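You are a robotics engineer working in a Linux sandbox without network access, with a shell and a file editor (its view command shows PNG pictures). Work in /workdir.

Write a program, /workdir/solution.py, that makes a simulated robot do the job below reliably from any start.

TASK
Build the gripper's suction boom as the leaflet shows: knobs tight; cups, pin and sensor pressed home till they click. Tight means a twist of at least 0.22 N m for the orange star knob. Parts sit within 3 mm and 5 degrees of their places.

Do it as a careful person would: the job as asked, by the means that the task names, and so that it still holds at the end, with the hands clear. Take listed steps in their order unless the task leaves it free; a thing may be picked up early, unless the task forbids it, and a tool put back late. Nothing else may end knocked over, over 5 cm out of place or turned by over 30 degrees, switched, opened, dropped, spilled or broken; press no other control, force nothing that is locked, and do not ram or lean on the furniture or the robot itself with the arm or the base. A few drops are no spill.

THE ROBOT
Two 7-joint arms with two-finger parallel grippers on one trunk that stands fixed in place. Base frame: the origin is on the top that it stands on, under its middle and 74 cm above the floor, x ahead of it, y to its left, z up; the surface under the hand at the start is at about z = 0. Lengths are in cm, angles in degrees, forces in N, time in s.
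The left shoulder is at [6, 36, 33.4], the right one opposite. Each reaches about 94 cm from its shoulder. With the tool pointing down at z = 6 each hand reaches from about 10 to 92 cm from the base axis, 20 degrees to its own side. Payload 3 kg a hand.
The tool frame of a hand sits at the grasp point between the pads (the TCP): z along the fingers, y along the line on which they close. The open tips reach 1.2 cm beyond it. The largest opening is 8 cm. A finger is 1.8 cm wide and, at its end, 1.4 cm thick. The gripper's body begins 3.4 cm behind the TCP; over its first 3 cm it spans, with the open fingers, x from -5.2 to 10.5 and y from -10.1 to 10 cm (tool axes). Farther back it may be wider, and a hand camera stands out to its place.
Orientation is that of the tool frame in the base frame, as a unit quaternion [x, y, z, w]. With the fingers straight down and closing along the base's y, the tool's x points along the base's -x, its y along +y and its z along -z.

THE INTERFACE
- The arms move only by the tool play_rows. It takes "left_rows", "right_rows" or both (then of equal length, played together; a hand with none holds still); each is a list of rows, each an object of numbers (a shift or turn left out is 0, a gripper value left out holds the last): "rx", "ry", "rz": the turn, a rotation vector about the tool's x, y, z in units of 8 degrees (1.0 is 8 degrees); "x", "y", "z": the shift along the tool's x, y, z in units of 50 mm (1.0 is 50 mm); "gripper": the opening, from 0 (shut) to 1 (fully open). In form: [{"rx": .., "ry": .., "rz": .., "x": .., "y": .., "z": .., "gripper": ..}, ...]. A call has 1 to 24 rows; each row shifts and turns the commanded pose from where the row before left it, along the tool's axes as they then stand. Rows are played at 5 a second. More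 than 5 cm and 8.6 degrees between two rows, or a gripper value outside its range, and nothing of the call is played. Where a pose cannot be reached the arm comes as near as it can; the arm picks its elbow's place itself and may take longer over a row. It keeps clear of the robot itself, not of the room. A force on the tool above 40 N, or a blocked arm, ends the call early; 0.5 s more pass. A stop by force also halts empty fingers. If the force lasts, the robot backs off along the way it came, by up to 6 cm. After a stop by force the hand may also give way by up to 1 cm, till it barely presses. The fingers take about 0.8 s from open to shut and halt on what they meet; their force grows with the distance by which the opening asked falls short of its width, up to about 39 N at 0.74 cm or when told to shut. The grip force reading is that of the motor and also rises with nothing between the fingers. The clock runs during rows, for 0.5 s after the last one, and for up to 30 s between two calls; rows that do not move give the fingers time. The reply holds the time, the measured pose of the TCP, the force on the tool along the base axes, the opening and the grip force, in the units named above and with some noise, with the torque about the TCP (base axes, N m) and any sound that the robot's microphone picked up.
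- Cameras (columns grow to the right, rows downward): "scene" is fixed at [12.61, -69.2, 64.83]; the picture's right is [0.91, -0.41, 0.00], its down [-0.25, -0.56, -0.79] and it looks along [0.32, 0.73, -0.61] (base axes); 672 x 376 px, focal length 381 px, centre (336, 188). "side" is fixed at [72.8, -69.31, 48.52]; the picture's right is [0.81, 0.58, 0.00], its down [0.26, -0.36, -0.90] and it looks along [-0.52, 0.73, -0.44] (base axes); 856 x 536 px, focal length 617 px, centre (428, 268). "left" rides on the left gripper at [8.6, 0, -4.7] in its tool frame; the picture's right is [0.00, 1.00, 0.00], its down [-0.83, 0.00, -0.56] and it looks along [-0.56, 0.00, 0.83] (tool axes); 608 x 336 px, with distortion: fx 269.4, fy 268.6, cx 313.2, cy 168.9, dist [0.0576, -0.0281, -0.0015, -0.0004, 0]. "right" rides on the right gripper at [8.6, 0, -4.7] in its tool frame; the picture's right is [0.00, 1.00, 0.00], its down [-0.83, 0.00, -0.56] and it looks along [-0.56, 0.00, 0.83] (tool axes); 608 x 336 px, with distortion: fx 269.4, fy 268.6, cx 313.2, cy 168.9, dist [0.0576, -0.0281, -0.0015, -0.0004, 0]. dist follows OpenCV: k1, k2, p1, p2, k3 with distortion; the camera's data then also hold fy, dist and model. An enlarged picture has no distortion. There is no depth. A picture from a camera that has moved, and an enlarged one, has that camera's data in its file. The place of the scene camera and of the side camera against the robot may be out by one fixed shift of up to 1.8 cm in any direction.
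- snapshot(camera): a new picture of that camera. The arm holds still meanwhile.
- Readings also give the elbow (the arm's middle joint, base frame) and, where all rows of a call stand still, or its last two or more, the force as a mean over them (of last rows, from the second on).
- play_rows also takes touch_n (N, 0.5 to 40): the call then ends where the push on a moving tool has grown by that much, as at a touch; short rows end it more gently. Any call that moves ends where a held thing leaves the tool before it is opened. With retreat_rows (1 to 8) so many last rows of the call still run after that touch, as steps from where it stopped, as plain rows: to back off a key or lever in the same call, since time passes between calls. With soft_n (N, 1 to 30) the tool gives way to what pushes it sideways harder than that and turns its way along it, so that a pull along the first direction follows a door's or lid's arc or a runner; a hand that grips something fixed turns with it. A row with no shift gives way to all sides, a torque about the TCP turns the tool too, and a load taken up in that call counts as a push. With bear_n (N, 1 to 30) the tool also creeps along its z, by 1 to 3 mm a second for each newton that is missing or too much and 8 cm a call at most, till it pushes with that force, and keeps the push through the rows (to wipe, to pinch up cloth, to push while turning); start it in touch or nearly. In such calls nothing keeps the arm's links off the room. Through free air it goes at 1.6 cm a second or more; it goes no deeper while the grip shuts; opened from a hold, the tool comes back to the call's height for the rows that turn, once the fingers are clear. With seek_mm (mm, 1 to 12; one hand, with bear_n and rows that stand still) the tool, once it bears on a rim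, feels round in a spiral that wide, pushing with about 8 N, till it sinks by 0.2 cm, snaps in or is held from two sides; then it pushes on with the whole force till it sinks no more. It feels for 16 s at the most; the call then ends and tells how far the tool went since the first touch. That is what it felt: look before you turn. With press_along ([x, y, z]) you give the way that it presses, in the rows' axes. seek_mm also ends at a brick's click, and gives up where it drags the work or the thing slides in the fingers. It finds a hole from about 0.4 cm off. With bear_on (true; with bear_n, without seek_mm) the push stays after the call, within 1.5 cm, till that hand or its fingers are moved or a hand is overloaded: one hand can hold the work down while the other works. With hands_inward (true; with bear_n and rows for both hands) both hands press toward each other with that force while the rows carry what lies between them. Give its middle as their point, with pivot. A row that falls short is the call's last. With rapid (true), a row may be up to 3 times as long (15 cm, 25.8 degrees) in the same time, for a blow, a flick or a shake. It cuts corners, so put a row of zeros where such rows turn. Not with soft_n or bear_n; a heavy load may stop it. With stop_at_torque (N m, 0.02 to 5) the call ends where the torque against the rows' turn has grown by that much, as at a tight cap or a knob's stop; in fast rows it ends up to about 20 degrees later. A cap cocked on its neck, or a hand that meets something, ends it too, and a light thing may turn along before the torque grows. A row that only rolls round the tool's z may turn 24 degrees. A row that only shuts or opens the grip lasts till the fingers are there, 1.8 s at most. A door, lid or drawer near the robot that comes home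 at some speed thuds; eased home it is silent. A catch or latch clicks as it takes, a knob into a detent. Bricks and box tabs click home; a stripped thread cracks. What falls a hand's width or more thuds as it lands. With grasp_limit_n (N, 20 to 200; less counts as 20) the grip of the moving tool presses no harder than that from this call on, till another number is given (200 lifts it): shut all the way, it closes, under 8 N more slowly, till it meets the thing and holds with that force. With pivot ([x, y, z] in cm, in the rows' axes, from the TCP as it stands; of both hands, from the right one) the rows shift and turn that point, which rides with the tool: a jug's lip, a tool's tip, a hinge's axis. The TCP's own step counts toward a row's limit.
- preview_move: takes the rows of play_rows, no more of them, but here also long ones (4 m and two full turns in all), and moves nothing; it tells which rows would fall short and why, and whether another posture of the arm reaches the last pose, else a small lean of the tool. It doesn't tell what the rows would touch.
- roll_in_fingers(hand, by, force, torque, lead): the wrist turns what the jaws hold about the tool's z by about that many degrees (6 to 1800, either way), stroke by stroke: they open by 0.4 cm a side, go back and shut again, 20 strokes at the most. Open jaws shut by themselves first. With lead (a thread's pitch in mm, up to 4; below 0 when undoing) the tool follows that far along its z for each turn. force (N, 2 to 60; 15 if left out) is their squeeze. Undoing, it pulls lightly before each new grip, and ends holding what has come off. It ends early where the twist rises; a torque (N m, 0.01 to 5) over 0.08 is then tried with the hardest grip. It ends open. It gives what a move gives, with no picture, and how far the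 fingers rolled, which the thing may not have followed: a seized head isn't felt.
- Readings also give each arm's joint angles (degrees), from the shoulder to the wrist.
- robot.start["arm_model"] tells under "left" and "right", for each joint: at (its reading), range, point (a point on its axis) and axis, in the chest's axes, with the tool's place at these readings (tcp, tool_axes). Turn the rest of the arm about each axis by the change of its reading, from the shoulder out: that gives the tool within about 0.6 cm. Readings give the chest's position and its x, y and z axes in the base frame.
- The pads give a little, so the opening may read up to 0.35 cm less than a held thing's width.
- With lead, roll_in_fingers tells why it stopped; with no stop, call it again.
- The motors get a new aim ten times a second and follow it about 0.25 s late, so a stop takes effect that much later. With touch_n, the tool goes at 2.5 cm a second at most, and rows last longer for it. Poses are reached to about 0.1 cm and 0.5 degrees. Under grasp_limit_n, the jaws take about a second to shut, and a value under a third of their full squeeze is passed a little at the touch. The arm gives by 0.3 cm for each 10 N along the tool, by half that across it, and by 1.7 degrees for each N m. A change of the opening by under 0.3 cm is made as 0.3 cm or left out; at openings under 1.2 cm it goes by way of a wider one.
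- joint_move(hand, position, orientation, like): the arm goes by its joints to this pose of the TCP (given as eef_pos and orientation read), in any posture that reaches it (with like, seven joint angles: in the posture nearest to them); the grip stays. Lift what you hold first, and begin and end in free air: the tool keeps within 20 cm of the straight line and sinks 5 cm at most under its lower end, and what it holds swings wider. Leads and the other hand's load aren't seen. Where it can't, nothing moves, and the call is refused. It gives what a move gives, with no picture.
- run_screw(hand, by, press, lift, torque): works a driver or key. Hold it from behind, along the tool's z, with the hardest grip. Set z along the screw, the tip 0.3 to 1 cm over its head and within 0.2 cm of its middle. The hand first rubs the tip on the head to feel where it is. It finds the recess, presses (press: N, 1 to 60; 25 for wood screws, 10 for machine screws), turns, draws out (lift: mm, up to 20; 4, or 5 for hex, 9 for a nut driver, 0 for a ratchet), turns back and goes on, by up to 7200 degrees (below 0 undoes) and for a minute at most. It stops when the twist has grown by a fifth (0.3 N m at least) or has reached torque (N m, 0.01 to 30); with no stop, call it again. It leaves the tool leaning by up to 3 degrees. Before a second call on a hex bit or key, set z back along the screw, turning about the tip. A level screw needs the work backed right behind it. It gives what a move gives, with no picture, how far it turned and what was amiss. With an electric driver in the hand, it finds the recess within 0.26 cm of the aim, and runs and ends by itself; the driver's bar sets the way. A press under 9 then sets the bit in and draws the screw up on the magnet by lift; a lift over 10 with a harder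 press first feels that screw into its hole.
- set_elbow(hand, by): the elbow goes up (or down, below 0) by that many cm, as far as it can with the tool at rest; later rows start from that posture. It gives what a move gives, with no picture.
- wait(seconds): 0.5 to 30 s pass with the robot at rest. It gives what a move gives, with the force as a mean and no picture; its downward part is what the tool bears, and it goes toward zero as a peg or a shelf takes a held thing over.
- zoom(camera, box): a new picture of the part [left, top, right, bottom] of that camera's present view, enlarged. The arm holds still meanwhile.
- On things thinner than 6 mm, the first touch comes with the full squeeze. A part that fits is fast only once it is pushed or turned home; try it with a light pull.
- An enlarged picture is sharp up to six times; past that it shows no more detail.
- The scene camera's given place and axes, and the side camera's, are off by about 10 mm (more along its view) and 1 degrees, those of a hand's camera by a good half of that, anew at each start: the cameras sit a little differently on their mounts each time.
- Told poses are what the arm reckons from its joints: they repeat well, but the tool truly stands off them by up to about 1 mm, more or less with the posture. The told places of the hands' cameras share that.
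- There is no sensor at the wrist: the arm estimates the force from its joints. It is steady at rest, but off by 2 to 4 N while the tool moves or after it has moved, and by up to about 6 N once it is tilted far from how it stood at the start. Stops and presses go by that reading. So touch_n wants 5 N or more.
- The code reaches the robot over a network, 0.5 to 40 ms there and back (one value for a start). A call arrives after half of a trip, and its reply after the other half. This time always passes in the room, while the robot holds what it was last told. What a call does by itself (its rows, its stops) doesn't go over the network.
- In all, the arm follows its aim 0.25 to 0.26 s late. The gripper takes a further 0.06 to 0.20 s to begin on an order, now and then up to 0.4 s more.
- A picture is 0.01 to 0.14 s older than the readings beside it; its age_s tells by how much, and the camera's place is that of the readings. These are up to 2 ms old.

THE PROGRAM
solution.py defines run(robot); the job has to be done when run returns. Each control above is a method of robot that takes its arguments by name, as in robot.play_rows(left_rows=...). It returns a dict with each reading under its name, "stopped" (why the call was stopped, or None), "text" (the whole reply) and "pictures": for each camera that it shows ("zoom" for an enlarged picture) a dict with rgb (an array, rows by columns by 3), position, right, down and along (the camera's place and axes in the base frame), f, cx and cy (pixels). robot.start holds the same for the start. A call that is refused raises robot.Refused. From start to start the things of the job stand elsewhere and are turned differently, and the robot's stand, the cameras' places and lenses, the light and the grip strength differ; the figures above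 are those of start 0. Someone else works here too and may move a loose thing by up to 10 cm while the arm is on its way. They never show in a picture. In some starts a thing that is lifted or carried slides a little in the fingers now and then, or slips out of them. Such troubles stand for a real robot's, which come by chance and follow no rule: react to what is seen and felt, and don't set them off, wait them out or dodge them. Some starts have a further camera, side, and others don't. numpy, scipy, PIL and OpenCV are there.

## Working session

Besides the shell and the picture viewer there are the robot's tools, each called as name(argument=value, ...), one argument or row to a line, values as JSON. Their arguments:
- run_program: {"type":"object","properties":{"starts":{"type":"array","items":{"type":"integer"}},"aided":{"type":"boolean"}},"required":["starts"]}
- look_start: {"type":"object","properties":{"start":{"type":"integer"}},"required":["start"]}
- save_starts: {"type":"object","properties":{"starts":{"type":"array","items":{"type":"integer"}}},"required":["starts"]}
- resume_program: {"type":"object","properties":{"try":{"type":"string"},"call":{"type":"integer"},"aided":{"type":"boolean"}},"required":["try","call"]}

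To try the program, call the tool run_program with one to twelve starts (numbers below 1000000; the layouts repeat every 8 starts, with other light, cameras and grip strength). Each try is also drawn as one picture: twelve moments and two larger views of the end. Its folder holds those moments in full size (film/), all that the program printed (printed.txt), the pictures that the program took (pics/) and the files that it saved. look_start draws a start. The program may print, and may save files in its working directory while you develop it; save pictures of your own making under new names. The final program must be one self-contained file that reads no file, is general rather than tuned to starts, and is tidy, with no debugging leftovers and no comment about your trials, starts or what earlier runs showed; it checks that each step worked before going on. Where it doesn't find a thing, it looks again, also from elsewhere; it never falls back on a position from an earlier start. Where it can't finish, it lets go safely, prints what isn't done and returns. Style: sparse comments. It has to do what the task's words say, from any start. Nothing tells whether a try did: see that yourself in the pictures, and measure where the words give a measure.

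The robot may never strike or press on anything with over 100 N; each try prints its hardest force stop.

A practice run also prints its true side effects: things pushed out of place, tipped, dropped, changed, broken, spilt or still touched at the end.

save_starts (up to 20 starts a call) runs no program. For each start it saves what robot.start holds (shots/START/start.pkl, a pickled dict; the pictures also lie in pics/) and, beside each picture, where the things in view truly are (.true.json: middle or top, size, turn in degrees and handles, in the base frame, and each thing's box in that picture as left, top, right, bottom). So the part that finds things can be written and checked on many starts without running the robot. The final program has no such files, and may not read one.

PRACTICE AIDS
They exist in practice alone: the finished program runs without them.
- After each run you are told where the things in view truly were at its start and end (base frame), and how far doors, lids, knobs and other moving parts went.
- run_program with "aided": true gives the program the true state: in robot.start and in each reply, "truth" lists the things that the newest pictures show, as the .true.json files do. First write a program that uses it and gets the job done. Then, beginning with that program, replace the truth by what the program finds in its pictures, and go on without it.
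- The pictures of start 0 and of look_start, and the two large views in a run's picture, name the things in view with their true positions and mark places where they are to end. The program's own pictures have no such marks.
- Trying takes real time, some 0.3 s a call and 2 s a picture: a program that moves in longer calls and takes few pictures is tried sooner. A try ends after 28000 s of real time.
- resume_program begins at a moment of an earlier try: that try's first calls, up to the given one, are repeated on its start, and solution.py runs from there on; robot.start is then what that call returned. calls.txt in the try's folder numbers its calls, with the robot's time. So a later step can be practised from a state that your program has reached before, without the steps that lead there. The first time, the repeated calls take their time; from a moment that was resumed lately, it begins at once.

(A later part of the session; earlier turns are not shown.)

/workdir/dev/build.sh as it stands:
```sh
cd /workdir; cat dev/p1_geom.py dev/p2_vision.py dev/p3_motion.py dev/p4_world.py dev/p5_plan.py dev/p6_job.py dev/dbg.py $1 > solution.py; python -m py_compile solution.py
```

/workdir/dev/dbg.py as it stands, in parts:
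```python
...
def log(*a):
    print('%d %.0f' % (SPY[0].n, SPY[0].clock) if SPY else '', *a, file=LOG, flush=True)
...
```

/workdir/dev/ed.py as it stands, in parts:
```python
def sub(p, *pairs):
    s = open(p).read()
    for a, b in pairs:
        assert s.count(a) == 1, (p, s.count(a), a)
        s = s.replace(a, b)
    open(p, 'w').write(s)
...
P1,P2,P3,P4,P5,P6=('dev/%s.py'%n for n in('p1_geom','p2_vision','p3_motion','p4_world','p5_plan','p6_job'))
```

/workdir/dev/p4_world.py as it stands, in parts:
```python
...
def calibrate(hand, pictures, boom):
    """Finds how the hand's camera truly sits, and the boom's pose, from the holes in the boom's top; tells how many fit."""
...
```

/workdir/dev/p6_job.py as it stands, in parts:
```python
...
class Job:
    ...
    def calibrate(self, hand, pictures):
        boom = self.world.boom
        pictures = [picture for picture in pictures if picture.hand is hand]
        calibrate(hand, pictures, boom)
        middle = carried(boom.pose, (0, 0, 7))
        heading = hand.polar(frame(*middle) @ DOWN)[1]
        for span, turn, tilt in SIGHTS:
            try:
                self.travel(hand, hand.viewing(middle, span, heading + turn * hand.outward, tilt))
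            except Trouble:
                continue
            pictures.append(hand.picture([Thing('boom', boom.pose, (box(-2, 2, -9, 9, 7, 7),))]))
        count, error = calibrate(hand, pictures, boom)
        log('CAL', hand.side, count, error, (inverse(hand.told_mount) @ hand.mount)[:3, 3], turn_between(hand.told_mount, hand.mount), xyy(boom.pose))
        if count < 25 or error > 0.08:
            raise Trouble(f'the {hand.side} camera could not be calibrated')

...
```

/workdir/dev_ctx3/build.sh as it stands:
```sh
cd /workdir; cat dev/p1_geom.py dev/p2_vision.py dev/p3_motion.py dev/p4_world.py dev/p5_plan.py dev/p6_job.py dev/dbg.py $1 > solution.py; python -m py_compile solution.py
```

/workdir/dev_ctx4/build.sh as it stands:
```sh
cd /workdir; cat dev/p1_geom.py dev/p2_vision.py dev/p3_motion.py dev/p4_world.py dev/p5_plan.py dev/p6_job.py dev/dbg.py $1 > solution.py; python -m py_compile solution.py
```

```bash
cd /workdir && cat dev/dbg.py dev/x4.py dev/sim.py dev/lg.sh dev/ed.py
```

```text
# ---- dev only
import pickle, time, traceback
np.set_printoptions(precision=2, suppress=True, linewidth=200)
LOG = open('log.txt', 'w')
class Spy:
    def __init__(s, robot):
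        s.r = robot; s.start = robot.start; s.Refused = robot.Refused; s.n = 0; s.clock = 0; s.truth = None
    def __getattr__(s, name):
        def f(**k):
            try:
                r = getattr(s.r, name)(**k)
            except s.r.Refused as e:
                s.n += 1
                log('REFUSED', name, e); raise
            s.n += 1
            s.clock = r.get('clock', s.clock)
            if 'truth' in r and name in ('zoom', 'snapshot'):
                T = r['truth']; s.truth = T['things'] if isinstance(T, dict) else T
            if name == 'preview_move':
                if 'fall short' in r['text']: log('  preview', ' '.join(r['text'].split())[:170])
            elif 'left_eef_pos' in r:
                h = 'left' if 'left_rows' in k or k.get('hand') == 'left' else 'right'
                extra = {a: v for a, v in r.items() if not a.startswith(('left_', 'right_', 'chest', 'left joints', 'right joints', 'stopped', 'stops so', 'head pan')) and a not in ('text', 'truth', 'pictures', 'clock')}
                R = Rotation.from_quat(r[h + '_orientation']).as_matrix()
                log('  ', h[0], len(k.get(h + '_rows', [])), {a: v for a, v in k.items() if 'rows' not in a} or '', r[h + '_eef_pos'], 'yaw %.0f lean %.0f' % (np.degrees(np.arctan2(-R[0, 1], R[1, 1])), np.degrees(np.arccos(min(1, -R[2, 2])))), 'F', r[h + '_wrist_force'], 'Tz', r[h + '_torque'][2], 'op', r[h + '_opening'], r[h + '_grip_force'], 'E', np.round(r[h + '_elbow']).astype(int), 'sw %.0f' % swivel(h, r),
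                    (r['stopped'] or '').replace('the force on the tool changed by as much as was asked', 'TOUCH').split('; the comm')[0][:200], extra or '')
            return r
        return f
SPY = []
def swivel(h, r):
    S = np.array([6, 36 if h == 'left' else -36, 33.4]); u = np.array(r[h + '_eef_pos']) - 20.7 * Rotation.from_quat(r[h + '_orientation']).as_matrix()[:, 2] - S
    u /= np.linalg.norm(u); side = np.cross((0, 0, 1), u); side /= np.linalg.norm(side); e = r[h + '_elbow'] - S
    return np.degrees(np.arctan2(e @ side, e @ np.cross(u, side)))
def log(*a):
    print('%d %.0f' % (SPY[0].n, SPY[0].clock) if SPY else '', *a, file=LOG, flush=True)
def dump(x):
    def plain(v):
        if isinstance(v, Thing): return ('T', v.kind, v.pose, [tuple(q) for q in v.pieces])
        return [plain(w) for w in v] if isinstance(v, (list, tuple)) else v
    name = 'd%04d.pkl' % SPY[0].n
    pickle.dump(plain(x), open(name, 'wb')); return name
def xyy(T):
    return np.r_[T[:3, 3], np.degrees(np.arctan2(T[1, 0], T[0, 0])), np.degrees(np.arccos(np.clip(T[2, 2], -1, 1)))]
_picture = Hand.picture
def picture(self, *a, **k):
    p = _picture(self, *a, **k)
    ok, png = cv2.imencode('.png', p.rgb[:, :, ::-1])
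    p.name = 'p%04d' % SPY[0].n
    p.truth = SPY[0].truth
    pickle.dump(dict(png=png, f=p.f, cx=p.centre[0], cy=p.centre[1], side=self.side, tool=p.tool, opening=self.opening, mount=self.mount, told=self.told_mount, truth=SPY[0].truth, load=None if self.load is None else (self.load.kind, self.load.pose)), open(p.name + '.pkl', 'wb'))
    log('PIC', p.name, self.side, 'f %.0f' % p.f)
    return p
Hand.picture = picture
KN = {'black cup arm': 'arm', 'yellow stem spring': 'spring', 'red locator block': 'block', 'blue bellows cup': 'cup', 'tall locating pin': 'pin', 'orange-tipped sensor': 'sensor', 'orange star knob': 'knob'}
MID = {'arm': (2.3, 0, 3.65), 'block': (0, 0, 1.5), 'knob': (0, 0, 1.2), 'spring': (0, 0, 1.65), 'cup': (0, 0, 2.05), 'pin': (0, 0, 5.05), 'sensor': (0, 0, 4.05)}
def check_truth(thing, picture):
    T = [t for t in getattr(picture, 'truth', None) or [] if KN.get(t['name']) == thing.kind]
    if T:
        m = carried(thing.pose, MID[thing.kind])
        t = min(T, key=lambda t: np.linalg.norm(m - t['centre']))
        sy = SYMMETRY.get(thing.kind)
        log('    truth err', m - t['centre'], 'yaw %.1f' % ((xyy(thing.pose)[3] - t['yaw'] - 90 - 30 * (sy == 60) + sy / 2) % sy - sy / 2) if sy else '', 'tilt', t['tilt'], 'vs %.1f' % xyy(thing.pose)[4])
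def run(robot):
    robot = Spy(robot); SPY.append(robot)
    t0 = time.process_time()
    job = Job(robot)
    try:
        job.build(); job.finish()
        log('DONE', time.process_time() - t0); print('done')
    except Exception as e:
        log(traceback.format_exc()); print('failed:', repr(e))

def _search(self):
    if self.missing() and getattr(self, 'seen', None) != (self.missing(), len(self.world.loose) + len(self.world.fitted)):
        pictures = self.overview(0)
        self.world.loose = [t for t in self.world.loose if t.kind in ('pin', 'sensor')]
        self.world.find_loose(pictures)
        for t in {t['name'] + str(t['centre']): t for p in pictures for t in p.truth or []}.values():
            if t['tilt'] > 8:
                log('FALLEN', t)
                hand = self.hands[t['centre'][1] < 0]
                for near in (None, 1):
                    try:
                        self.look_down(hand, t['centre'], near and hand.aim @ frame(yaw=120)); hand.picture([Thing('', frame(*t['centre']), (rod(5, 5, 0, 0.1),))])
                    except Trouble: pass
                self.world.fixed.append(Thing('junk', frame(*t['centre'][:2]), (rod(max(t['size']) / 2, max(t['size']) / 2, 0, round(t['foot_top_z'][1])),)))
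        self.seen = (self.missing(), len(self.world.loose) + len(self.world.fitted))
def _build(self):
    self.survey()
    Job.search = _search
    self.make_room()
    for step in STEPS:
        detours = 0
        if step not in SADDLES.values() and SADDLES[step.stud] not in self.mounted: continue
        for attempt in range(6):
            try:
                if self.work_on(step, detours):
                    log('STEP OK', step); self.failed.clear(); break
                detours += 1
            except Trouble as trouble:
                log('TROUBLE', trouble); self.measured = None; self.unload()
        else:
            print('skipped', step[:2])
Job.build = _build
import sys,pickle,json,time
for f in ('p1_geom','p2_vision','p3_motion','p4_world','p5_plan','p6_job'): exec(open(f'dev/{f}.py').read())
np.set_printoptions(precision=1,suppress=True,linewidth=170)
def log(*a):
    if a[0] in ('NO ROUTE','TROUBLE'): print('  ',*a)
def dump(x): return ''
def xyy(T): return np.r_[T[:2,3],np.degrees(np.arctan2(T[1,0],T[0,0]))]
KN={'black cup arm':'arm','yellow stem spring':'spring','red locator block':'block','blue bellows cup':'cup','tall locating pin':'pin','orange-tipped sensor':'sensor','orange star knob':'knob'}
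LEAF={0:(53.7,-1,0.3),1:(45.6,21,3),7:(55,14.6,-2.5)}
class R:
    class Refused(Exception): pass
    def __init__(s,n): s.start=pickle.load(open(f'shots/{n}/start.pkl','rb'))
def truth(n):
    T={}
    import glob
    for m in (n,n+8):
        for f in glob.glob(f'shots/{m}/pics/*.true.json'):
            d=json.load(open(f)); d=d['things'] if isinstance(d,dict) else d
            for t in d:
                k=KN.get(t['name']); x,y,_=t['centre']
                if k and all(q!=k or abs(a-x)+abs(b-y)>1 for q,a,b in T): T[k,x,y]=Thing(k,frame(x,y,t['foot_top_z'][0],t['yaw']+90+30*(k=='knob'))@frame(-2.3*(k=='arm')))
    return list(T.values())
Hand.reaches=lambda s,p:max(map(s.strain,p))<math.inf
def teleport(s,poses,opening=None,**k):
    s.aim=poses[-1]; s.op=s.op if opening is None else opening
    if s.load: TOPS.append(round(max(p[2,3] for p in poses)))
TOPS=[]; Hand.op=8; Hand.opening=property(lambda s:s.op)
Hand.go=teleport; Hand.raise_elbow=lambda s:None
class Sim(Job):
    def survey(s):
        W=s.world; W.loose=s.parts; pin=[t for t in W.loose if t.kind=='pin'][0].pose[:2,3]
        W.boom=Thing('boom',frame(pin[0]+4,pin[1]+40)); W.rack=Thing('rack',frame(pin[0]+3,pin[1])); x,y,a=s.leaf
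        W.fence.pose=frame(30,pin[1]+104); W.fixed+=[W.boom,W.rack,Thing('leaflet',frame(x,y,.3,a,30))]+[Thing('strip', shifted(c.pose, z=-0.8)) for c in W.loose if c.kind == 'cup']
    def search(s): pass
    def measure(s,*a): pass
    def approach(s,plan,replan):
        mounting=plan.seat[2,3]>1
        g=plan.grasp; t=time.process_time()
        print('  %s %s %s c%.1f u%g sp%d ti%d sk%d st%d ro%d w%g'%(plan.part.kind,plan.hand.side[0],'M' if mounting else 'STAGE' if g.use!='drag' else 'DRAG',plan.cost,g.u,g.spin,g.tilt,g.skew,g.stroke,g.roll,g.width),xyy(plan.part.pose),'' if mounting else xyy(plan.seat),'%.0fs'%(t-s.t)) if (plan.cost>3.5 or plan.part.kind=='block' or not mounting or s.v) else 0; s.t=t
        s.look_down(plan.hand,plan.part.pose[:3,3]); h=plan.hand; s.travel(h,shifted(pick_pose(plan.part.pose,g),*plan.way*APPROACH),wide(plan.part.kind,g,True))
        if g.use!='drag':
            s.world.loose.remove(plan.part); h.load=plan.part.at(shifted(swung(plan.part.pose,g),*plan.way*APPROACH))
            try: s.travel(h,s.tool_for(h,plan.seat,HOVER[plan.part.kind] if mounting else 3))
            finally: h.load=None; s.world.loose.append(plan.part)
            h.aim=shifted(plan.seat@held_at(g),z=5)
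        return plan
    def mount(s,plan): s.world.loose.remove(plan.part); plan.part.pose=plan.seat; s.world.fitted.append(plan.part)
    def relocate(s,plan): plan.part.pose=plan.seat
def random_layout(n):
    rng=np.random.default_rng(n); U=rng.uniform
    dx,dy=rng.choice([0,0,0,-5,5]),rng.choice([-10,-5,0,0,5,10,15]); O=frame(dx,dy)
    P=[Thing('pin',O@frame(26,-37,.5)),Thing('sensor',O@frame(32,-37,.5))]+[Thing('cup',O@frame(43,y,.8)) for y in(-19,-27,-35)]
    leaf=(U(50.5,55.5)+dx,U(-5,15)+dy,U(-4,12))
    F=[Thing('boom',O@frame(30,3)),Thing('rack',O@frame(29,-37)),Thing('leaflet',frame(*leaf[:2],.3,leaf[2],30)),Thing('base',frame(6,36)),Thing('base',frame(6,-36))]
    for k,c,xs,ys,a in(('block',1,(16,33),(-29,-23),25),('arm',3,(14,39),(28,50),35),('spring',3,(34,51),(24,46),0),('knob',4,(33.5,47),(-8,24),30)):
        while sum(t.kind==k for t in P)<c:
            t=Thing(k,O@frame(U(*xs),U(*ys),0,U(-a,a))); q=t.points(); 
            if min(distance(P+F,q*(1,1,0)+(0,0,z)).min() for z in (0.3,2,4))>(0.1 if k=='block' else .4) and distance(P[5:],q,9.).min()>1.8: P.append(t)
    return P,leaf
def blockonly(j):
    j.survey(); W=j.world; b=W.boom
    for t,v,y in zip([t for t in W.loose if t.kind=='arm' and j.v==-1],(STUDS[0],*STUDS[2:]),(0,180,0)): W.loose.remove(t); t.pose=b.pose@frame(0,v,5.2,y); W.fitted.append(t)
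    for k in range(5):
        if j.work_on(STEPS[3],k): break
if __name__=='__main__':
  for n in map(int,sys.argv[2:]):
    j=Sim(R(0)); j.v=int(sys.argv[1]); j.parts,j.leaf=(truth(n),json.load(open('tmp/leaf.json'))[n]) if n<8 else random_layout(n); j.t=t0=time.process_time(); print('L',n,[xyy(t.pose)[:2]-(26,-37) for t in j.parts if t.kind=='pin'][0],[xyy(t.pose) for t in j.parts if t.kind=='block'][0])
    try: j.build() if j.v>=0 else blockonly(j)
    except Trouble as e: print('  FAILED',e)
    print('  total %.0fs'%(time.process_time()-t0),TOPS); TOPS.clear()
# usage: lg.sh RUN  -> log without motion lines
grep -v '^[0-9]* [0-9]*    [lr] [0-9]' /workdir/runs/$1/log.txt | grep -v ' PIC ' | cut -c1-220
def sub(p, *pairs):
    s = open(p).read()
    for a, b in pairs:
        assert s.count(a) == 1, (p, s.count(a), a)
        s = s.replace(a, b)
    open(p, 'w').write(s)
def cut(p, a, b, new):
    s = open(p).read(); i = s.index(a); j = s.index(b, i) if b else len(s)
    open(p, 'w').write(s[:i] + new + s[j:])
P1,P2,P3,P4,P5,P6=('dev/%s.py'%n for n in('p1_geom','p2_vision','p3_motion','p4_world','p5_plan','p6_job'))
```

```bash
cd /workdir && python - <<'E'
exec(open('dev/ed.py').read())
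sub(P6,("count, error = calibrate(hand, pictures, boom)","matched = calibrate(hand, pictures, boom)"),("log('CAL', hand.side, count, error,","log('CAL', hand.side, matched,"),("if count < 25 or error > 0.08:","if matched < 25:"))
E
sh dev/build.sh dev/x4.py
```

```text
(no output)
```

run_program(
  starts=[0,1,3,4,5,6,7,10],
  aided=true,
)

```text
start 0: the program ran to its end; ended at 3195 s after 2060 calls; force stops 10, the hardest at 64 N; side effects: none; picture: runs/026_start0/film.png
truly, at the start (base frame, cm): black cup arm middle [29.5, 30.5, 3.7], turned -88.0 degrees; yellow stem spring middle [41.3, 29.7, 1.7], turned -90.0 degrees; black cup arm middle [29.9, 38.3, 3.7], turned -87.0 degrees; yellow stem spring middle [40.6, 36.3, 1.7], turned -73.0 degrees; black cup arm middle [40.3, 50.4, 3.7], turned -60.0 degrees; yellow stem spring middle [44.6, 39.7, 1.7], turned -78.0 degrees; red locator block middle [26.0, -28.3, 1.5], turned -91.0 degrees; blue bellows cup middle [43.0, -19.0, 2.9], turned -90.0 degrees; blue bellows cup middle [43.0, -27.0, 2.9], turned -90.0 degrees; blue bellows cup middle [43.0, -35.0, 2.9], turned -90.0 degrees; tall locating pin middle [26.0, -37.0, 5.6], turned -90.0 degrees; orange-tipped sensor middle [32.0, -37.0, 4.6], turned -90.0 degrees; orange star knob middle [45.7, 20.9, 1.2], turned -68.0 degrees; orange star knob middle [38.1, -1.1, 1.2], turned -70.0 degrees; orange star knob middle [38.9, 16.4, 1.2], turned -90.0 degrees; orange star knob middle [47.0, 9.4, 1.2], turned -112.0 degrees
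truly, at the end (base frame, cm): black cup arm middle [32.3, -13.5, 8.9], turned -90.0 degrees; yellow stem spring middle [35.0, -13.5, 9.9], turned -121.0 degrees; black cup arm middle [27.6, -2.5, 8.8], turned 90.0 degrees; yellow stem spring middle [24.8, -2.5, 9.7], turned -133.0 degrees; black cup arm middle [32.3, 19.5, 8.9], turned -90.0 degrees; yellow stem spring middle [35.0, 19.5, 9.9], turned -141.0 degrees; red locator block middle [30.0, 8.6, 6.7], turned -90.0 degrees; blue bellows cup middle [35.0, -13.5, 13.7], turned -136.0 degrees; blue bellows cup middle [24.6, -2.5, 13.5], turned -75.0 degrees; blue bellows cup middle [35.0, 19.5, 13.7], turned -30.0 degrees; tall locating pin middle [25.1, 8.5, 12.2], turned -103.0 degrees; orange-tipped sensor middle [35.0, 8.6, 11.2], turned -15.0 degrees; orange star knob middle [30.0, 8.5, 9.4], turned -19.0 degrees; orange star knob middle [30.0, 19.5, 9.4], turned -141.0 degrees; orange star knob middle [24.6, -28.8, 1.4], turned 91.0 degrees; orange star knob middle [30.0, -13.5, 9.4], turned 161.0 degrees
skipped ('knob', 3)
done

start 1: the program ran to its end; ended at 6 s after 7 calls; force stops 0; side effects: none; picture: runs/026_start1/film.png
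truly, at the start (base frame, cm): black cup arm middle [26.8, 48.5, 3.7], turned -79.0 degrees; yellow stem spring middle [35.2, 40.4, 1.7], turned -66.0 degrees; black cup arm middle [12.0, 51.4, 3.7], turned -98.0 degrees; yellow stem spring middle [35.3, 46.1, 1.7], turned -71.0 degrees; black cup arm middle [20.0, 60.3, 3.7], turned -61.0 degrees; yellow stem spring middle [35.6, 60.7, 1.7], turned -94.0 degrees; red locator block middle [24.0, -10.5, 1.5], turned -114.0 degrees; blue bellows cup middle [38.0, -4.0, 2.9], turned -90.0 degrees; blue bellows cup middle [38.0, -12.0, 2.9], turned -90.0 degrees; blue bellows cup middle [38.0, -20.0, 2.9], turned -90.0 degrees; tall locating pin middle [21.0, -22.0, 5.6], turned -90.0 degrees; orange-tipped sensor middle [27.0, -22.0, 4.6], turned -90.0 degrees; orange star knob middle [39.1, 33.3, 1.2], turned -100.0 degrees; orange star knob middle [29.1, 15.1, 1.2], turned -127.0 degrees; orange star knob middle [32.4, 31.9, 1.2], turned -70.0 degrees; orange star knob middle [32.4, 5.8, 1.2], turned -121.0 degrees
truly, at the end (base frame, cm): black cup arm middle [26.8, 48.5, 3.7], turned -79.0 degrees; yellow stem spring middle [35.2, 40.4, 1.7], turned -66.0 degrees; black cup arm middle [12.0, 51.4, 3.7], turned -98.0 degrees; yellow stem spring middle [35.3, 46.1, 1.7], turned -71.0 degrees; black cup arm middle [20.0, 60.3, 3.7], turned -61.0 degrees; yellow stem spring middle [35.6, 60.7, 1.7], turned -94.0 degrees; red locator block middle [24.0, -10.5, 1.5], turned -114.0 degrees; blue bellows cup middle [38.0, -4.0, 2.9], turned -90.0 degrees; blue bellows cup middle [38.0, -12.0, 2.9], turned -90.0 degrees; blue bellows cup middle [38.0, -20.0, 2.9], turned -90.0 degrees; tall locating pin middle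 [21.0, -22.0, 5.6], turned -90.0 degrees; orange-tipped sensor middle [27.0, -22.0, 4.6], turned -90.0 degrees; orange star knob middle [39.1, 33.3, 1.2], turned -100.0 degrees; orange star knob middle [29.1, 15.1, 1.2], turned -127.0 degrees; orange star knob middle [32.4, 31.9, 1.2], turned -70.0 degrees; orange star knob middle [32.4, 5.8, 1.2], turned -121.0 degrees
failed: Trouble('no free way for the left hand')

start 3: the program ran to its end; ended at 7 s after 3 calls; force stops 0; side effects: none; picture: runs/026_start3/film.png
truly, at the start (base frame, cm): black cup arm middle [30.3, 40.5, 3.7], turned -93.0 degrees; yellow stem spring middle [46.1, 37.7, 1.7], turned -50.0 degrees; black cup arm middle [25.5, 50.2, 3.7], turned -94.0 degrees; yellow stem spring middle [34.1, 46.9, 1.7], turned -63.0 degrees; black cup arm middle [31.4, 58.1, 3.7], turned -64.0 degrees; yellow stem spring middle [40.6, 54.6, 1.7], turned -107.0 degrees; red locator block middle [15.3, -15.1, 1.5], turned -105.0 degrees; blue bellows cup middle [43.0, -9.0, 2.9], turned -90.0 degrees; blue bellows cup middle [43.0, -17.0, 2.9], turned -90.0 degrees; blue bellows cup middle [43.0, -25.0, 2.9], turned -90.0 degrees; tall locating pin middle [26.0, -27.0, 5.6], turned -90.0 degrees; orange-tipped sensor middle [32.0, -27.0, 4.6], turned -90.0 degrees; orange star knob middle [35.3, 24.3, 1.2], turned -90.0 degrees; orange star knob middle [42.4, 26.4, 1.2], turned -52.0 degrees; orange star knob middle [45.8, 20.2, 1.2], turned -69.0 degrees; orange star knob middle [46.4, 10.3, 1.2], turned -108.0 degrees
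truly, at the end (base frame, cm): black cup arm middle [30.3, 40.5, 3.7], turned -93.0 degrees; yellow stem spring middle [46.1, 37.7, 1.7], turned -50.0 degrees; black cup arm middle [25.5, 50.2, 3.7], turned -94.0 degrees; yellow stem spring middle [34.1, 46.9, 1.7], turned -63.0 degrees; black cup arm middle [31.4, 58.1, 3.7], turned -64.0 degrees; yellow stem spring middle [40.6, 54.6, 1.7], turned -107.0 degrees; red locator block middle [15.3, -15.1, 1.5], turned -105.0 degrees; blue bellows cup middle [43.0, -9.0, 2.9], turned -90.0 degrees; blue bellows cup middle [43.0, -17.0, 2.9], turned -90.0 degrees; blue bellows cup middle [43.0, -25.0, 2.9], turned -90.0 degrees; tall locating pin middle [26.0, -27.0, 5.6], turned -90.0 degrees; orange-tipped sensor middle [32.0, -27.0, 4.6], turned -90.0 degrees; orange star knob middle [35.3, 24.3, 1.2], turned -90.0 degrees; orange star knob middle [42.4, 26.4, 1.2], turned -52.0 degrees; orange star knob middle [45.8, 20.2, 1.2], turned -69.0 degrees; orange star knob middle [46.4, 10.3, 1.2], turned -108.0 degrees
failed: Trouble('no free way for the left hand')

start 4: the program ran to its end; ended at 4035 s after 2614 calls; force stops 23, the hardest at 71 N; side effects: none; picture: runs/026_start4/film.png
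truly, at the start (base frame, cm): black cup arm middle [25.9, 38.2, 3.7], turned -96.0 degrees; yellow stem spring middle [42.8, 29.1, 1.7], turned -74.0 degrees; black cup arm middle [29.2, 44.0, 3.7], turned -90.0 degrees; yellow stem spring middle [35.6, 35.2, 1.7], turned -80.0 degrees; black cup arm middle [19.2, 49.9, 3.7], turned -97.0 degrees; yellow stem spring middle [40.9, 38.5, 1.7], turned -127.0 degrees; red locator block middle [26.1, -22.2, 1.5], turned -111.0 degrees; blue bellows cup middle [43.0, -14.0, 2.9], turned -90.0 degrees; blue bellows cup middle [43.0, -22.0, 2.9], turned -90.0 degrees; blue bellows cup middle [43.0, -30.0, 2.9], turned -90.0 degrees; tall locating pin middle [26.0, -32.0, 5.6], turned -90.0 degrees; orange-tipped sensor middle [32.0, -32.0, 4.6], turned -90.0 degrees; orange star knob middle [38.1, 16.6, 1.2], turned -110.0 degrees; orange star knob middle [38.8, 5.2, 1.2], turned -73.0 degrees; orange star knob middle [41.2, 22.8, 1.2], turned -118.0 degrees; orange star knob middle [33.9, -1.9, 1.2], turned -117.0 degrees
truly, at the end (base frame, cm): black cup arm middle [27.7, 2.4, 8.9], turned 90.0 degrees; yellow stem spring middle [35.1, -8.5, 9.9], turned -180.0 degrees; black cup arm middle [32.3, 24.5, 8.9], turned -90.0 degrees; yellow stem spring middle [25.0, 2.4, 9.9], turned -110.0 degrees; black cup arm middle [32.3, -8.5, 8.9], turned -90.0 degrees; yellow stem spring middle [35.0, 24.5, 9.9], turned -134.0 degrees; red locator block middle [30.0, 13.4, 6.7], turned -89.0 degrees; blue bellows cup middle [46.7, -17.1, 2.5], turned -168.0 degrees; blue bellows cup middle [39.6, -23.9, 1.9], turned -16.0 degrees; blue bellows cup middle [39.9, -31.2, 2.1], turned -36.0 degrees; tall locating pin middle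 [28.8, -28.6, 1.7], turned -16.0 degrees; orange-tipped sensor middle [35.0, 13.5, 11.2], turned -44.0 degrees; orange star knob middle [30.0, 24.5, 9.4], turned 101.0 degrees; orange star knob middle [30.0, 2.5, 9.4], turned -81.0 degrees; orange star knob middle [30.0, 13.5, 9.7], turned 94.0 degrees; orange star knob middle [30.0, -8.5, 9.4], turned 147.0 degrees
skipped ('knob', 2)
skipped ('cup', 1)
skipped ('cup', 3)
skipped ('cup', 4)
skipped ('pin', 2)
done

start 5: the program ran to its end; ended at 2073 s after 1310 calls; force stops 8, the hardest at 70 N; side effects: none; picture: runs/026_start5/film.png
truly, at the start (base frame, cm): black cup arm middle [17.7, 21.8, 3.7], turned -59.0 degrees; yellow stem spring middle [39.2, 21.0, 1.7], turned -70.0 degrees; black cup arm middle [30.6, 22.5, 3.7], turned -90.0 degrees; yellow stem spring middle [45.6, 18.6, 1.7], turned -88.0 degrees; black cup arm middle [35.7, 40.3, 3.7], turned -96.0 degrees; yellow stem spring middle [32.1, 34.8, 1.7], turned -59.0 degrees; red locator block middle [28.1, -38.5, 1.5], turned -96.0 degrees; blue bellows cup middle [43.0, -29.0, 2.9], turned -90.0 degrees; blue bellows cup middle [43.0, -37.0, 2.9], turned -90.0 degrees; blue bellows cup middle [43.0, -45.0, 2.9], turned -90.0 degrees; tall locating pin middle [26.0, -47.0, 5.6], turned -90.0 degrees; orange-tipped sensor middle [32.0, -47.0, 4.6], turned -90.0 degrees; orange star knob middle [41.5, 12.4, 1.2], turned -113.0 degrees; orange star knob middle [37.1, -4.5, 1.2], turned -93.0 degrees; orange star knob middle [43.2, 2.2, 1.2], turned -56.0 degrees; orange star knob middle [43.5, -9.4, 1.2], turned -110.0 degrees
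truly, at the end (base frame, cm): black cup arm middle [32.3, -23.4, 8.9], turned -90.0 degrees; yellow stem spring middle [39.2, 21.0, 1.7], turned -70.0 degrees; black cup arm middle [27.7, -12.4, 8.9], turned 90.0 degrees; yellow stem spring middle [45.6, 18.6, 1.7], turned -88.0 degrees; black cup arm middle [32.3, 9.5, 8.9], turned -90.0 degrees; yellow stem spring middle [32.1, 34.8, 1.7], turned -59.0 degrees; red locator block middle [30.0, -1.5, 6.7], turned -90.0 degrees; blue bellows cup middle [43.0, -29.0, 2.9], turned -90.0 degrees; blue bellows cup middle [43.0, -37.0, 2.9], turned -90.0 degrees; blue bellows cup middle [43.0, -45.0, 2.9], turned -90.0 degrees; tall locating pin middle [26.0, -47.0, 5.6], turned -90.0 degrees; orange-tipped sensor middle [32.0, -47.0, 4.6], turned -90.0 degrees; orange star knob middle [41.5, 12.4, 1.2], turned -113.0 degrees; orange star knob middle [34.9, -11.1, 1.2], turned -93.0 degrees; orange star knob middle [39.4, -7.1, 1.6], turned -58.0 degrees; orange star knob middle [30.0, 9.5, 9.4], turned 158.0 degrees
skipped ('knob', 1)
failed: Trouble('the left hand was stopped: stopped in row 8 (left hand): the held thing left the tool; the commanded pose is now the measured one')

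start 6: the program ran to its end; ended at 703 s after 462 calls; force stops 3, the hardest at 50 N; side effects: none; picture: runs/026_start6/film.png
truly, at the start (base frame, cm): black cup arm middle [17.4, 19.3, 3.7], turned -123.0 degrees; yellow stem spring middle [43.0, 18.6, 1.7], turned -92.0 degrees; black cup arm middle [30.5, 23.6, 3.7], turned -68.0 degrees; yellow stem spring middle [46.7, 27.1, 1.7], turned -101.0 degrees; black cup arm middle [31.8, 34.4, 3.7], turned -79.0 degrees; yellow stem spring middle [51.8, 28.9, 1.7], turned -115.0 degrees; red locator block middle [32.3, -33.4, 1.5], turned -88.0 degrees; blue bellows cup middle [43.0, -29.0, 2.9], turned -90.0 degrees; blue bellows cup middle [43.0, -37.0, 2.9], turned -90.0 degrees; blue bellows cup middle [43.0, -45.0, 2.9], turned -90.0 degrees; tall locating pin middle [26.0, -47.0, 5.6], turned -90.0 degrees; orange-tipped sensor middle [32.0, -47.0, 4.6], turned -90.0 degrees; orange star knob middle [34.1, -3.4, 1.2], turned -84.0 degrees; orange star knob middle [42.3, 6.7, 1.2], turned -87.0 degrees; orange star knob middle [39.9, -6.1, 1.2], turned -92.0 degrees; orange star knob middle [45.7, -5.9, 1.2], turned -115.0 degrees
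truly, at the end (base frame, cm): black cup arm middle [32.3, -23.6, 8.9], turned -90.0 degrees; yellow stem spring middle [43.0, 18.6, 1.7], turned -92.0 degrees; black cup arm middle [32.3, 9.6, 8.9], turned -90.0 degrees; yellow stem spring middle [46.7, 27.1, 1.7], turned -101.0 degrees; black cup arm middle [27.7, -12.5, 8.9], turned 90.0 degrees; yellow stem spring middle [51.8, 28.9, 1.7], turned -115.0 degrees; red locator block middle [30.0, -1.5, 6.7], turned -90.0 degrees; blue bellows cup middle [43.0, -29.0, 2.9], turned -90.0 degrees; blue bellows cup middle [43.0, -37.0, 2.9], turned -90.0 degrees; blue bellows cup middle [43.0, -45.0, 2.9], turned -90.0 degrees; tall locating pin middle [26.0, -47.0, 5.6], turned -90.0 degrees; orange-tipped sensor middle [32.0, -47.0, 4.6], turned -90.0 degrees; orange star knob middle [29.4, 10.6, 9.4], turned 4.0 degrees; orange star knob middle [42.3, 6.7, 1.2], turned -87.0 degrees; orange star knob middle [37.3, -13.9, 1.2], turned -92.0 degrees; orange star knob middle [39.3, -7.7, 1.2], turned -9.0 degrees
failed: Trouble('the left hand was stopped: stopped in row 19 (left hand): the held thing left the tool; the commanded pose is now the measured one')

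start 7: the program ran to its end; ended at 580 s after 397 calls; force stops 0; side effects: none; picture: runs/026_start7/film.png
truly, at the start (base frame, cm): black cup arm middle [21.7, 30.0, 3.7], turned -91.0 degrees; yellow stem spring middle [38.8, 27.3, 1.7], turned -87.0 degrees; black cup arm middle [25.1, 39.1, 3.7], turned -93.0 degrees; yellow stem spring middle [49.7, 36.0, 1.7], turned -117.0 degrees; black cup arm middle [31.6, 46.8, 3.7], turned -64.0 degrees; yellow stem spring middle [47.1, 30.4, 1.7], turned -76.0 degrees; red locator block middle [28.5, -27.2, 1.5], turned -68.0 degrees; blue bellows cup middle [43.0, -19.0, 2.9], turned -90.0 degrees; blue bellows cup middle [43.0, -27.0, 2.9], turned -90.0 degrees; blue bellows cup middle [43.0, -35.0, 2.9], turned -90.0 degrees; tall locating pin middle [26.0, -37.0, 5.6], turned -90.0 degrees; orange-tipped sensor middle [32.0, -37.0, 4.6], turned -90.0 degrees; orange star knob middle [42.2, 22.7, 1.2], turned -82.0 degrees; orange star knob middle [33.6, 14.2, 1.2], turned -71.0 degrees; orange star knob middle [36.4, 7.8, 1.2], turned -97.0 degrees; orange star knob middle [36.8, -7.4, 1.2], turned -116.0 degrees
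truly, at the end (base frame, cm): black cup arm middle [32.3, -13.5, 8.9], turned -90.0 degrees; yellow stem spring middle [38.8, 27.3, 1.7], turned -87.0 degrees; black cup arm middle [27.7, -2.5, 8.9], turned 90.0 degrees; yellow stem spring middle [49.7, 36.0, 1.7], turned -117.0 degrees; black cup arm middle [32.3, 19.5, 8.9], turned -90.0 degrees; yellow stem spring middle [47.1, 30.4, 1.7], turned -76.0 degrees; red locator block middle [30.0, 8.4, 6.7], turned -90.0 degrees; blue bellows cup middle [43.0, -19.0, 2.9], turned -90.0 degrees; blue bellows cup middle [43.0, -27.0, 2.9], turned -90.0 degrees; blue bellows cup middle [43.0, -35.0, 2.9], turned -90.0 degrees; tall locating pin middle [26.0, -37.0, 5.6], turned -90.0 degrees; orange-tipped sensor middle [32.0, -37.0, 4.6], turned -90.0 degrees; orange star knob middle [42.2, 22.7, 1.2], turned -82.0 degrees; orange star knob middle [37.9, 36.9, 1.2], turned -99.0 degrees; orange star knob middle [44.3, 5.2, 1.5], turned -17.0 degrees; orange star knob middle [41.9, -5.1, 1.2], turned -90.0 degrees
failed: Trouble('the right hand was stopped: stopped in row 16 (right hand): the held thing left the tool; the commanded pose is now the measured one')

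start 10: the program ran to its end; ended at 3512 s after 2393 calls; force stops 6, the hardest at 46 N; side effects: none; picture: runs/026_start10/film.png
truly, at the start (base frame, cm): black cup arm middle [29.2, 33.1, 3.7], turned -96.0 degrees; yellow stem spring middle [50.0, 24.2, 1.7], turned -117.0 degrees; black cup arm middle [24.5, 40.8, 3.7], turned -93.0 degrees; yellow stem spring middle [48.2, 33.0, 1.7], turned -63.0 degrees; black cup arm middle [34.3, 49.0, 3.7], turned -103.0 degrees; yellow stem spring middle [47.5, 42.1, 1.7], turned -62.0 degrees; red locator block middle [28.7, -28.5, 1.5], turned -85.0 degrees; blue bellows cup middle [43.0, -19.0, 2.9], turned -90.0 degrees; blue bellows cup middle [43.0, -27.0, 2.9], turned -90.0 degrees; blue bellows cup middle [43.0, -35.0, 2.9], turned -90.0 degrees; tall locating pin middle [26.0, -37.0, 5.6], turned -90.0 degrees; orange-tipped sensor middle [32.0, -37.0, 4.6], turned -90.0 degrees; orange star knob middle [36.7, 9.4, 1.2], turned -123.0 degrees; orange star knob middle [44.0, 12.4, 1.2], turned -106.0 degrees; orange star knob middle [38.8, 0.7, 1.2], turned -110.0 degrees; orange star knob middle [36.6, -7.3, 1.2], turned -126.0 degrees
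truly, at the end (base frame, cm): black cup arm middle [32.4, -13.5, 8.8], turned -90.0 degrees; yellow stem spring middle [35.0, 19.5, 9.9], turned -102.0 degrees; black cup arm middle [27.6, -2.4, 8.8], turned 90.0 degrees; yellow stem spring middle [24.8, -2.4, 9.7], turned -124.0 degrees; black cup arm middle [32.3, 19.4, 8.9], turned -90.0 degrees; yellow stem spring middle [35.2, -13.5, 9.7], turned -137.0 degrees; red locator block middle [30.0, 8.4, 6.7], turned -90.0 degrees; blue bellows cup middle [35.4, -13.5, 13.5], turned -135.0 degrees; blue bellows cup middle [24.6, -2.4, 13.5], turned -75.0 degrees; blue bellows cup middle [35.0, 19.4, 13.7], turned -30.0 degrees; tall locating pin middle [25.2, 8.5, 12.2], turned -104.0 degrees; orange-tipped sensor middle [35.0, 8.4, 11.2], turned -15.0 degrees; orange star knob middle [-1.7, 12.0, 1.2], turned -57.0 degrees; orange star knob middle [45.8, 7.1, 1.2], turned -95.0 degrees; orange star knob middle [38.8, 0.7, 1.2], turned -110.0 degrees; orange star knob middle [30.0, 19.5, 9.4], turned 94.0 degrees
skipped ('knob', 2)
skipped ('knob', 3)
skipped ('knob', 4)
done
```

```bash
cd /workdir; for s in 1 3; do echo == $s; cat runs/026_start$s/log.txt | cut -c1-250 | head -40; done
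```

```text
== 1
2 6    r 24  [35.94, -35.99, 61.88] yaw -0 lean 0 F [1.6, 2.3, -1.5] Tz -0.04 op 8.0 0.1 E [ -6 -43  63] sw -15  
7 6 NO ROUTE 0 d0007.pkl
7 6 Traceback (most recent call last):
  File "solution.py", line 1707, in run
    job.build(); job.finish()
    ~~~~~~~~~^^
  File "solution.py", line 1728, in _build
    self.survey()
    ~~~~~~~~~~~^^
  File "solution.py", line 1252, in survey
    pictures += self.overview(shift)
                ~~~~~~~~~~~~~^^^^^^^
  File "solution.py", line 1228, in overview
    self.travel(hand, hand.viewing((x + shift, (y + 2 * shift) * hand.outward, 0), 44, 5 * shift, tilt), FULL_OPENING)
    ~~~~~~~~~~~^^^^^^^^^^^^^^^^^^^^^^^^^^^^^^^^^^^^^^^^^^^^^^^^^^^^^^^^^^^^^^^^^^^^^^^^^^^^^^^^^^^^^^^^^^^^^^^^^^^^^^^
  File "solution.py", line 1175, in travel
    self.move(hand, goal, opening)
    ~~~~~~~~~^^^^^^^^^^^^^^^^^^^^^
  File "solution.py", line 1181, in move
    raise Trouble(f'no free way for the {hand.side} hand')
<run_path>.Trouble: no free way for the left hand

== 3
2 6    r 24  [35.95, -36.04, 61.94] yaw 0 lean 0 F [-1.4, 1.2, -1.7] Tz -0.23 op 7.99 0.0 E [ -7 -41  63] sw -11  
3 7    r 2  [35.95, -36.04, 61.99] yaw -0 lean 0 F [-1.1, 1.0, -1.5] Tz -0.23 op 7.99 0.1 E [ -7 -41  63] sw -11  
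3 7 NO ROUTE 0 d0003.pkl
3 7 Traceback (most recent call last):
  File "solution.py", line 1707, in run
    job.build(); job.finish()
    ~~~~~~~~~^^
  File "solution.py", line 1728, in _build
    self.survey()
    ~~~~~~~~~~~^^
  File "solution.py", line 1252, in survey
    pictures += self.overview(shift)
                ~~~~~~~~~~~~~^^^^^^^
  File "solution.py", line 1228, in overview
    self.travel(hand, hand.viewing((x + shift, (y + 2 * shift) * hand.outward, 0), 44, 5 * shift, tilt), FULL_OPENING)
    ~~~~~~~~~~~^^^^^^^^^^^^^^^^^^^^^^^^^^^^^^^^^^^^^^^^^^^^^^^^^^^^^^^^^^^^^^^^^^^^^^^^^^^^^^^^^^^^^^^^^^^^^^^^^^^^^^^
  File "solution.py", line 1175, in travel
    self.move(hand, goal, opening)
    ~~~~~~~~~^^^^^^^^^^^^^^^^^^^^^
  File "solution.py", line 1181, in move
    raise Trouble(f'no free way for the {hand.side} hand')
<run_path>.Trouble: no free way for the left hand
```

```bash
cd /workdir && for s in 0 4 5 6 7 10; do echo == $s; grep -E 'TROUBLE|FALLEN|SLID|PULL|TIGHT|STEP OK|left the tool|heard|NO ROUTE|CAL' runs/026_start$s/log.txt | sed -e 's/STEP OK Step(kind=/OK /' -e 's/, place=.*//' -e 's/; the commanded.*//' | cut -c1-60,150-260 | head -70; done
```

```text
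== 0
50 58 CAL right 75.8506670865545 [0.34 0.23 1.47] [-0.   -0.
75 93 CAL left 70.05260288292153 [-0.37  0.01 -1.28] [0.1  0
155 241 OK 'arm', stud=1
184 283 OK 'arm', stud=3
238 364 OK 'arm', stud=4
288 460 OK 'block', stud=2
318 509 PULL 0.32
323 515 PULL 0.31
328 522 PULL 0.29
332 525 SLID
335 530 PULL 0.32
340 537 PULL 0.36
345 543 PULL 0.34
349 546 SLID
352 551 PULL 0.18
360 560 TROUBLE the knob does not go onto its seat
364 566 SLID
395 616 PULL 0.32
400 622 PULL 0.38
405 629 PULL 0.33
409 632 SLID
412 638 PULL 0.29
417 644 PULL 0.36
422 650 PULL 0.3
426 654 SLID
429 660 PULL 0.36
434 666 PULL 0.33
439 673 PULL 0.35
441 675 TROUBLE the knob does not go onto its seat
475 732 PULL 0.37
480 738 PULL 0.44
485 744 PULL 0.34
489 748 SLID
492 753 PULL 0.29
497 760 PULL 0.34
502 767 PULL 0.31
506 770 SLID
509 776 PULL 0.33
514 782 PULL 0.29
519 789 PULL 0.36
521 791 TROUBLE the knob does not go onto its seat
524 796 SLID
553 837 PULL 0.34
558 843 PULL 0.3
563 850 PULL 0.0
643 1033 TIGHT 1940.0 0.2799999999999998
646 1036 OK 'knob', stud=1
674 1075 PULL 0.36
679 1082 PULL 0.35
684 1088 PULL 0.35
688 1091 SLID
691 1096 PULL 0.32
696 1103 PULL 0.31
701 1109 PULL 0.35
705 1112 SLID
708 1118 PULL 0.36
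713 1124 PULL 0.3
718 1130 PULL 0.32
720 1132 TROUBLE the knob does not go onto its seat
723 1136 SLID
752 1177 PULL 0.33
757 1184 PULL 0.29
762 1190 PULL 0.33
766 1193 SLID
769 1199 PULL 0.3
774 1206 PULL 0.37
779 1211 PULL 0.32
783 1214 SLID
786 1220 PULL 0.32
791 1227 PULL 0.3
== 4
50 59 CAL right 72.21301534717267 [ 0.22  0.08 -0.39] [-0.11
75 94 CAL left 83.64240356429704 [ 0.15  0.18 -0.44] [-0.09 
180 275 OK 'arm', stud=1
196 294 TROUBLE the arm was not gripped
249 363 OK 'arm', stud=3
280 410 OK 'arm', stud=4
302 461 SLID
308 473 OK 'block', stud=2
338 528 PULL 0.38
343 534 PULL 0.28
350 541 SLID
353 547 PULL 0.29
358 554 PULL 0.37
365 560 SLID
368 566 PULL 0.37
373 573 PULL 0.35
378 580 PULL 0.42
380 582 TROUBLE the knob does not go onto its seat
415 644 PULL 0.35
420 651 PULL 0.26
425 658 PULL 0.35
429 661 SLID
432 666 PULL 0.3
437 674 PULL 0.34
444 682 SLID
447 688 PULL 0.37
452 695 PULL 0.32
457 701 PULL 0.39
459 703 TROUBLE the knob does not go onto its seat
493 762 PULL 0.01
573 938 TIGHT 1930.0 0.27
576 942 OK 'knob', stud=1
605 990 PULL 0.34
610 997 PULL 0.32
615 1003 PULL 0.35
619 1007 SLID
622 1012 PULL 0.31
627 1019 PULL 0.32
632 1025 PULL 0.34
636 1028 SLID
639 1033 PULL 0.35
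647 1041 TROUBLE the knob does not go onto its seat
650 1047 SLID
680 1093 PULL 0.38
685 1100 PULL 0.32
690 1106 PULL 0.33
694 1110 SLID
697 1115 PULL 0.35
702 1122 PULL 0.3
707 1128 PULL 0.36
711 1132 SLID
714 1138 PULL 0.39
719 1144 PULL 0.33
724 1150 PULL 0.34
726 1152 TROUBLE the knob does not go onto its seat
730 1158 SLID
764 1211 PULL 0.32
769 1218 PULL 0.36
776 1224 SLID
779 1230 PULL 0.31
784 1237 PULL 0.3
789 1243 PULL 0.28
793 1246 SLID
796 1252 PULL 0.31
801 1259 PULL 0.28
806 1266 PULL 0.32
808 1268 TROUBLE the knob does not go onto its seat
844 1325 PULL 0.31
849 1331 PULL 0.31
854 1338 PULL 0.28
== 5
50 60 CAL right 77.12197155041574 [ 0.6   0.34 -0.12] [ 0.41
75 94 CAL left 71.71429595875416 [ 0.    0.39 -0.17] [0.27 0
91 139 TROUBLE the knob was not gripped
99 156 TROUBLE something has been moved
130 205 OK 'arm', stud=1
154 236 SLID
185 293 TROUBLE the arm does not go onto its seat
189 302 SLID
222 354 OK 'arm', stud=3
237 372    l 4  [21.0, 19.79, 10.01] yaw -74 lean 35 F [-0.8ld thing left the tool 
237 372 TROUBLE the left hand was stopped: stopped in row 4 
313 483 SLID
330 519 OK 'arm', stud=4
368 616 TROUBLE the right hand was stopped: stopped in row 1er the stop)
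450 785 OK 'block', stud=2
480 828 PULL 0.35
485 834 PULL 0.28
490 840 PULL 0.3
494 844 SLID
497 849 PULL 0.36
502 855 PULL 0.3
507 862 PULL 0.37
511 865 SLID
514 871 PULL 0.17
519 878 PULL 0.34
524 884 PULL 0.31
526 886 TROUBLE the knob does not go onto its seat
562 942 PULL 0.37
567 949 PULL 0.29
574 956 SLID
577 961 PULL 0.4
582 968 PULL 0.29
587 975 PULL 0.3
591 978 SLID
594 984 PULL 0.32
599 990 PULL 0.28
604 996 TROUBLE the knob does not go onto its seat
607 999 SLID
640 1051 PULL 0.33
645 1057 PULL 0.29
650 1064 PULL 0.32
654 1067 SLID
657 1073 PULL 0.28
662 1079 PULL 0.38
667 1086 PULL 0.34
671 1089 SLID
674 1094 PULL 0.0
875 1474 TROUBLE the knob did not come tight
939 1564 SLID
950 1575 SLID
959 1587 TROUBLE the knob does not go onto its seat
962 1591 SLID
1004 1651 SLID
1005 1653 TROUBLE the left hand was stopped: stopped in row r the stop)
1038 1699 TROUBLE the left hand was stopped: stopped in row r the stop)
1072 1748 PULL 0.33
1077 1754 PULL 0.36
1082 1761 PULL 0.37
1086 1765 SLID
1089 1771 PULL 0.33
1094 1777 PULL 0.36
1099 1784 PULL 0.36
1103 1787 SLID
1106 1793 PULL 0.31
1111 1800 PULL 0.33
1116 1806 PULL 0.37
1118 1808 TROUBLE the knob does not go onto its seat
1158 1873 PULL 0.29
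1163 1880 PULL 0.33
1168 1886 PULL 0.31
== 6
50 60 CAL right 78.46358663800976 [ 0.04  0.15 -0.93] [-0.2 
75 95 CAL left 73.61322691521244 [0.13 0.47 0.35] [ 0.06 -0.
129 192 OK 'arm', stud=1
162 246 OK 'arm', stud=3
191 288 OK 'arm', stud=4
269 440 OK 'block', stud=2
295 478 PULL 0.3
300 484 PULL 0.28
305 490 PULL 0.3
309 493 SLID
312 499 PULL 0.4
317 506 PULL 0.32
322 511 PULL 0.33
326 514 SLID
329 520 PULL 0.28
331 522    l 2  [29.96, 9.66, 12.48] yaw -120 lean 2 F [1.2, thing left the tool 
331 522 TROUBLE the left hand was stopped: stopped in row 2 
392 602 SLID
403 614 SLID
412 625 TROUBLE the knob does not go onto its seat
430 659 TROUBLE something has been moved
460 699 TROUBLE the left hand was stopped: stopped in row 2 the stop)
462 703    l 24  [45.71, -5.94, 12.43] yaw 4 lean 0 F [0.5,  thing left the tool {'heard': 'thud'}
    log('TROUBLE', trouble); self.measured = None; self.unlo
<run_path>.Trouble: the left hand was stopped: stopped in ro
== 7
50 59 CAL right 69.51881725651853 [ 0.28 -0.39 -0.13] [-0.  
75 94 CAL left 77.62406082882048 [ 0.57 -0.51  0.66] [0.19 0
170 248 OK 'arm', stud=1
199 291 OK 'arm', stud=3
285 390 OK 'arm', stud=4
317 463 OK 'block', stud=2
348 515 PULL 0.32
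353 522 PULL 0.31
358 529 PULL 0.29
362 532 SLID
365 538 PULL 0.35
370 544 PULL 0.3
375 551 PULL 0.36
379 554 SLID
382 560 PULL 0.31
387 566 PULL 0.34
392 573 PULL 0.31
394 575 TROUBLE the knob does not go onto its seat
397 580    r 19  [43.87, 4.96, 8.73] yaw 158 lean 4 F [0.0, held thing left the tool 
    log('TROUBLE', trouble); self.measured = None; self.unlo
<run_path>.Trouble: the right hand was stopped: stopped in r
== 10
50 60 CAL right 73.38090588176497 [ 0.23 -0.79 -0.98] [-0.56
75 94 CAL left 77.55317258142792 [-0.11  0.04 -0.86] [-0.01 
178 263 OK 'arm', stud=1
207 307 OK 'arm', stud=3
237 352 OK 'arm', stud=4
266 413 OK 'block', stud=2
287 448 TROUBLE the knob was not gripped
315 498 PULL 0.31
320 505 PULL 0.29
327 511 SLID
330 517 PULL 0.25
335 524 PULL 0.31
340 531 PULL 0.32
344 534 SLID
347 540 PULL 0.35
352 548 PULL 0.32
357 554 PULL 0.28
359 556 TROUBLE the knob does not go onto its seat
394 614 PULL 0.37
399 621 PULL 0.33
406 627 SLID
409 633 PULL 0.34
414 640 PULL 0.33
417 643    r 2  [30.17, 19.12, 12.52] yaw -120 lean 4 F [-0.e held thing left the tool 
417 643 TROUBLE the right hand was stopped: stopped in row 2
481 730 SLID
482 732 TROUBLE the right hand was stopped: stopped in row 5r the stop)
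510 775    r 24  [30.05, 19.41, 13.48] yaw -120 lean 0 F [-0
516 782 PULL 0.37
521 788 PULL 0.32
526 795 PULL 0.33
530 798 SLID
533 804 PULL 0.42
538 810 PULL 0.34
543 816 PULL 0.34
547 820 SLID
550 825 PULL 0.33
555 832 PULL 0.28
560 839 PULL 0.28
562 841 TROUBLE the knob does not go onto its seat
598 903 PULL 0.01
673 1069 TIGHT 1920.0 0.3599999999999999
676 1072 OK 'knob', stud=1
705 1119 PULL 0.3
710 1126 PULL 0.31
715 1133 PULL 0.34
719 1136 SLID
722 1141 PULL 0.29
727 1149 PULL 0.38
732 1155 PULL 0.32
736 1158 SLID
739 1165 PULL 0.26
744 1171 PULL 0.35
749 1178 PULL 0.34
751 1180 TROUBLE the knob does not go onto its seat
789 1242 PULL 0.34
794 1248 PULL 0.29
799 1254 PULL 0.34
803 1258 SLID
806 1264 PULL 0.35
811 1271 PULL 0.31
816 1278 PULL 0.33
820 1281 SLID
823 1287 PULL 0.35
828 1294 PULL 0.31
833 1300 PULL 0.38
835 1302 TROUBLE the knob does not go onto its seat
838 1305 SLID
867 1343 PULL 0.33
872 1350 PULL 0.36
```

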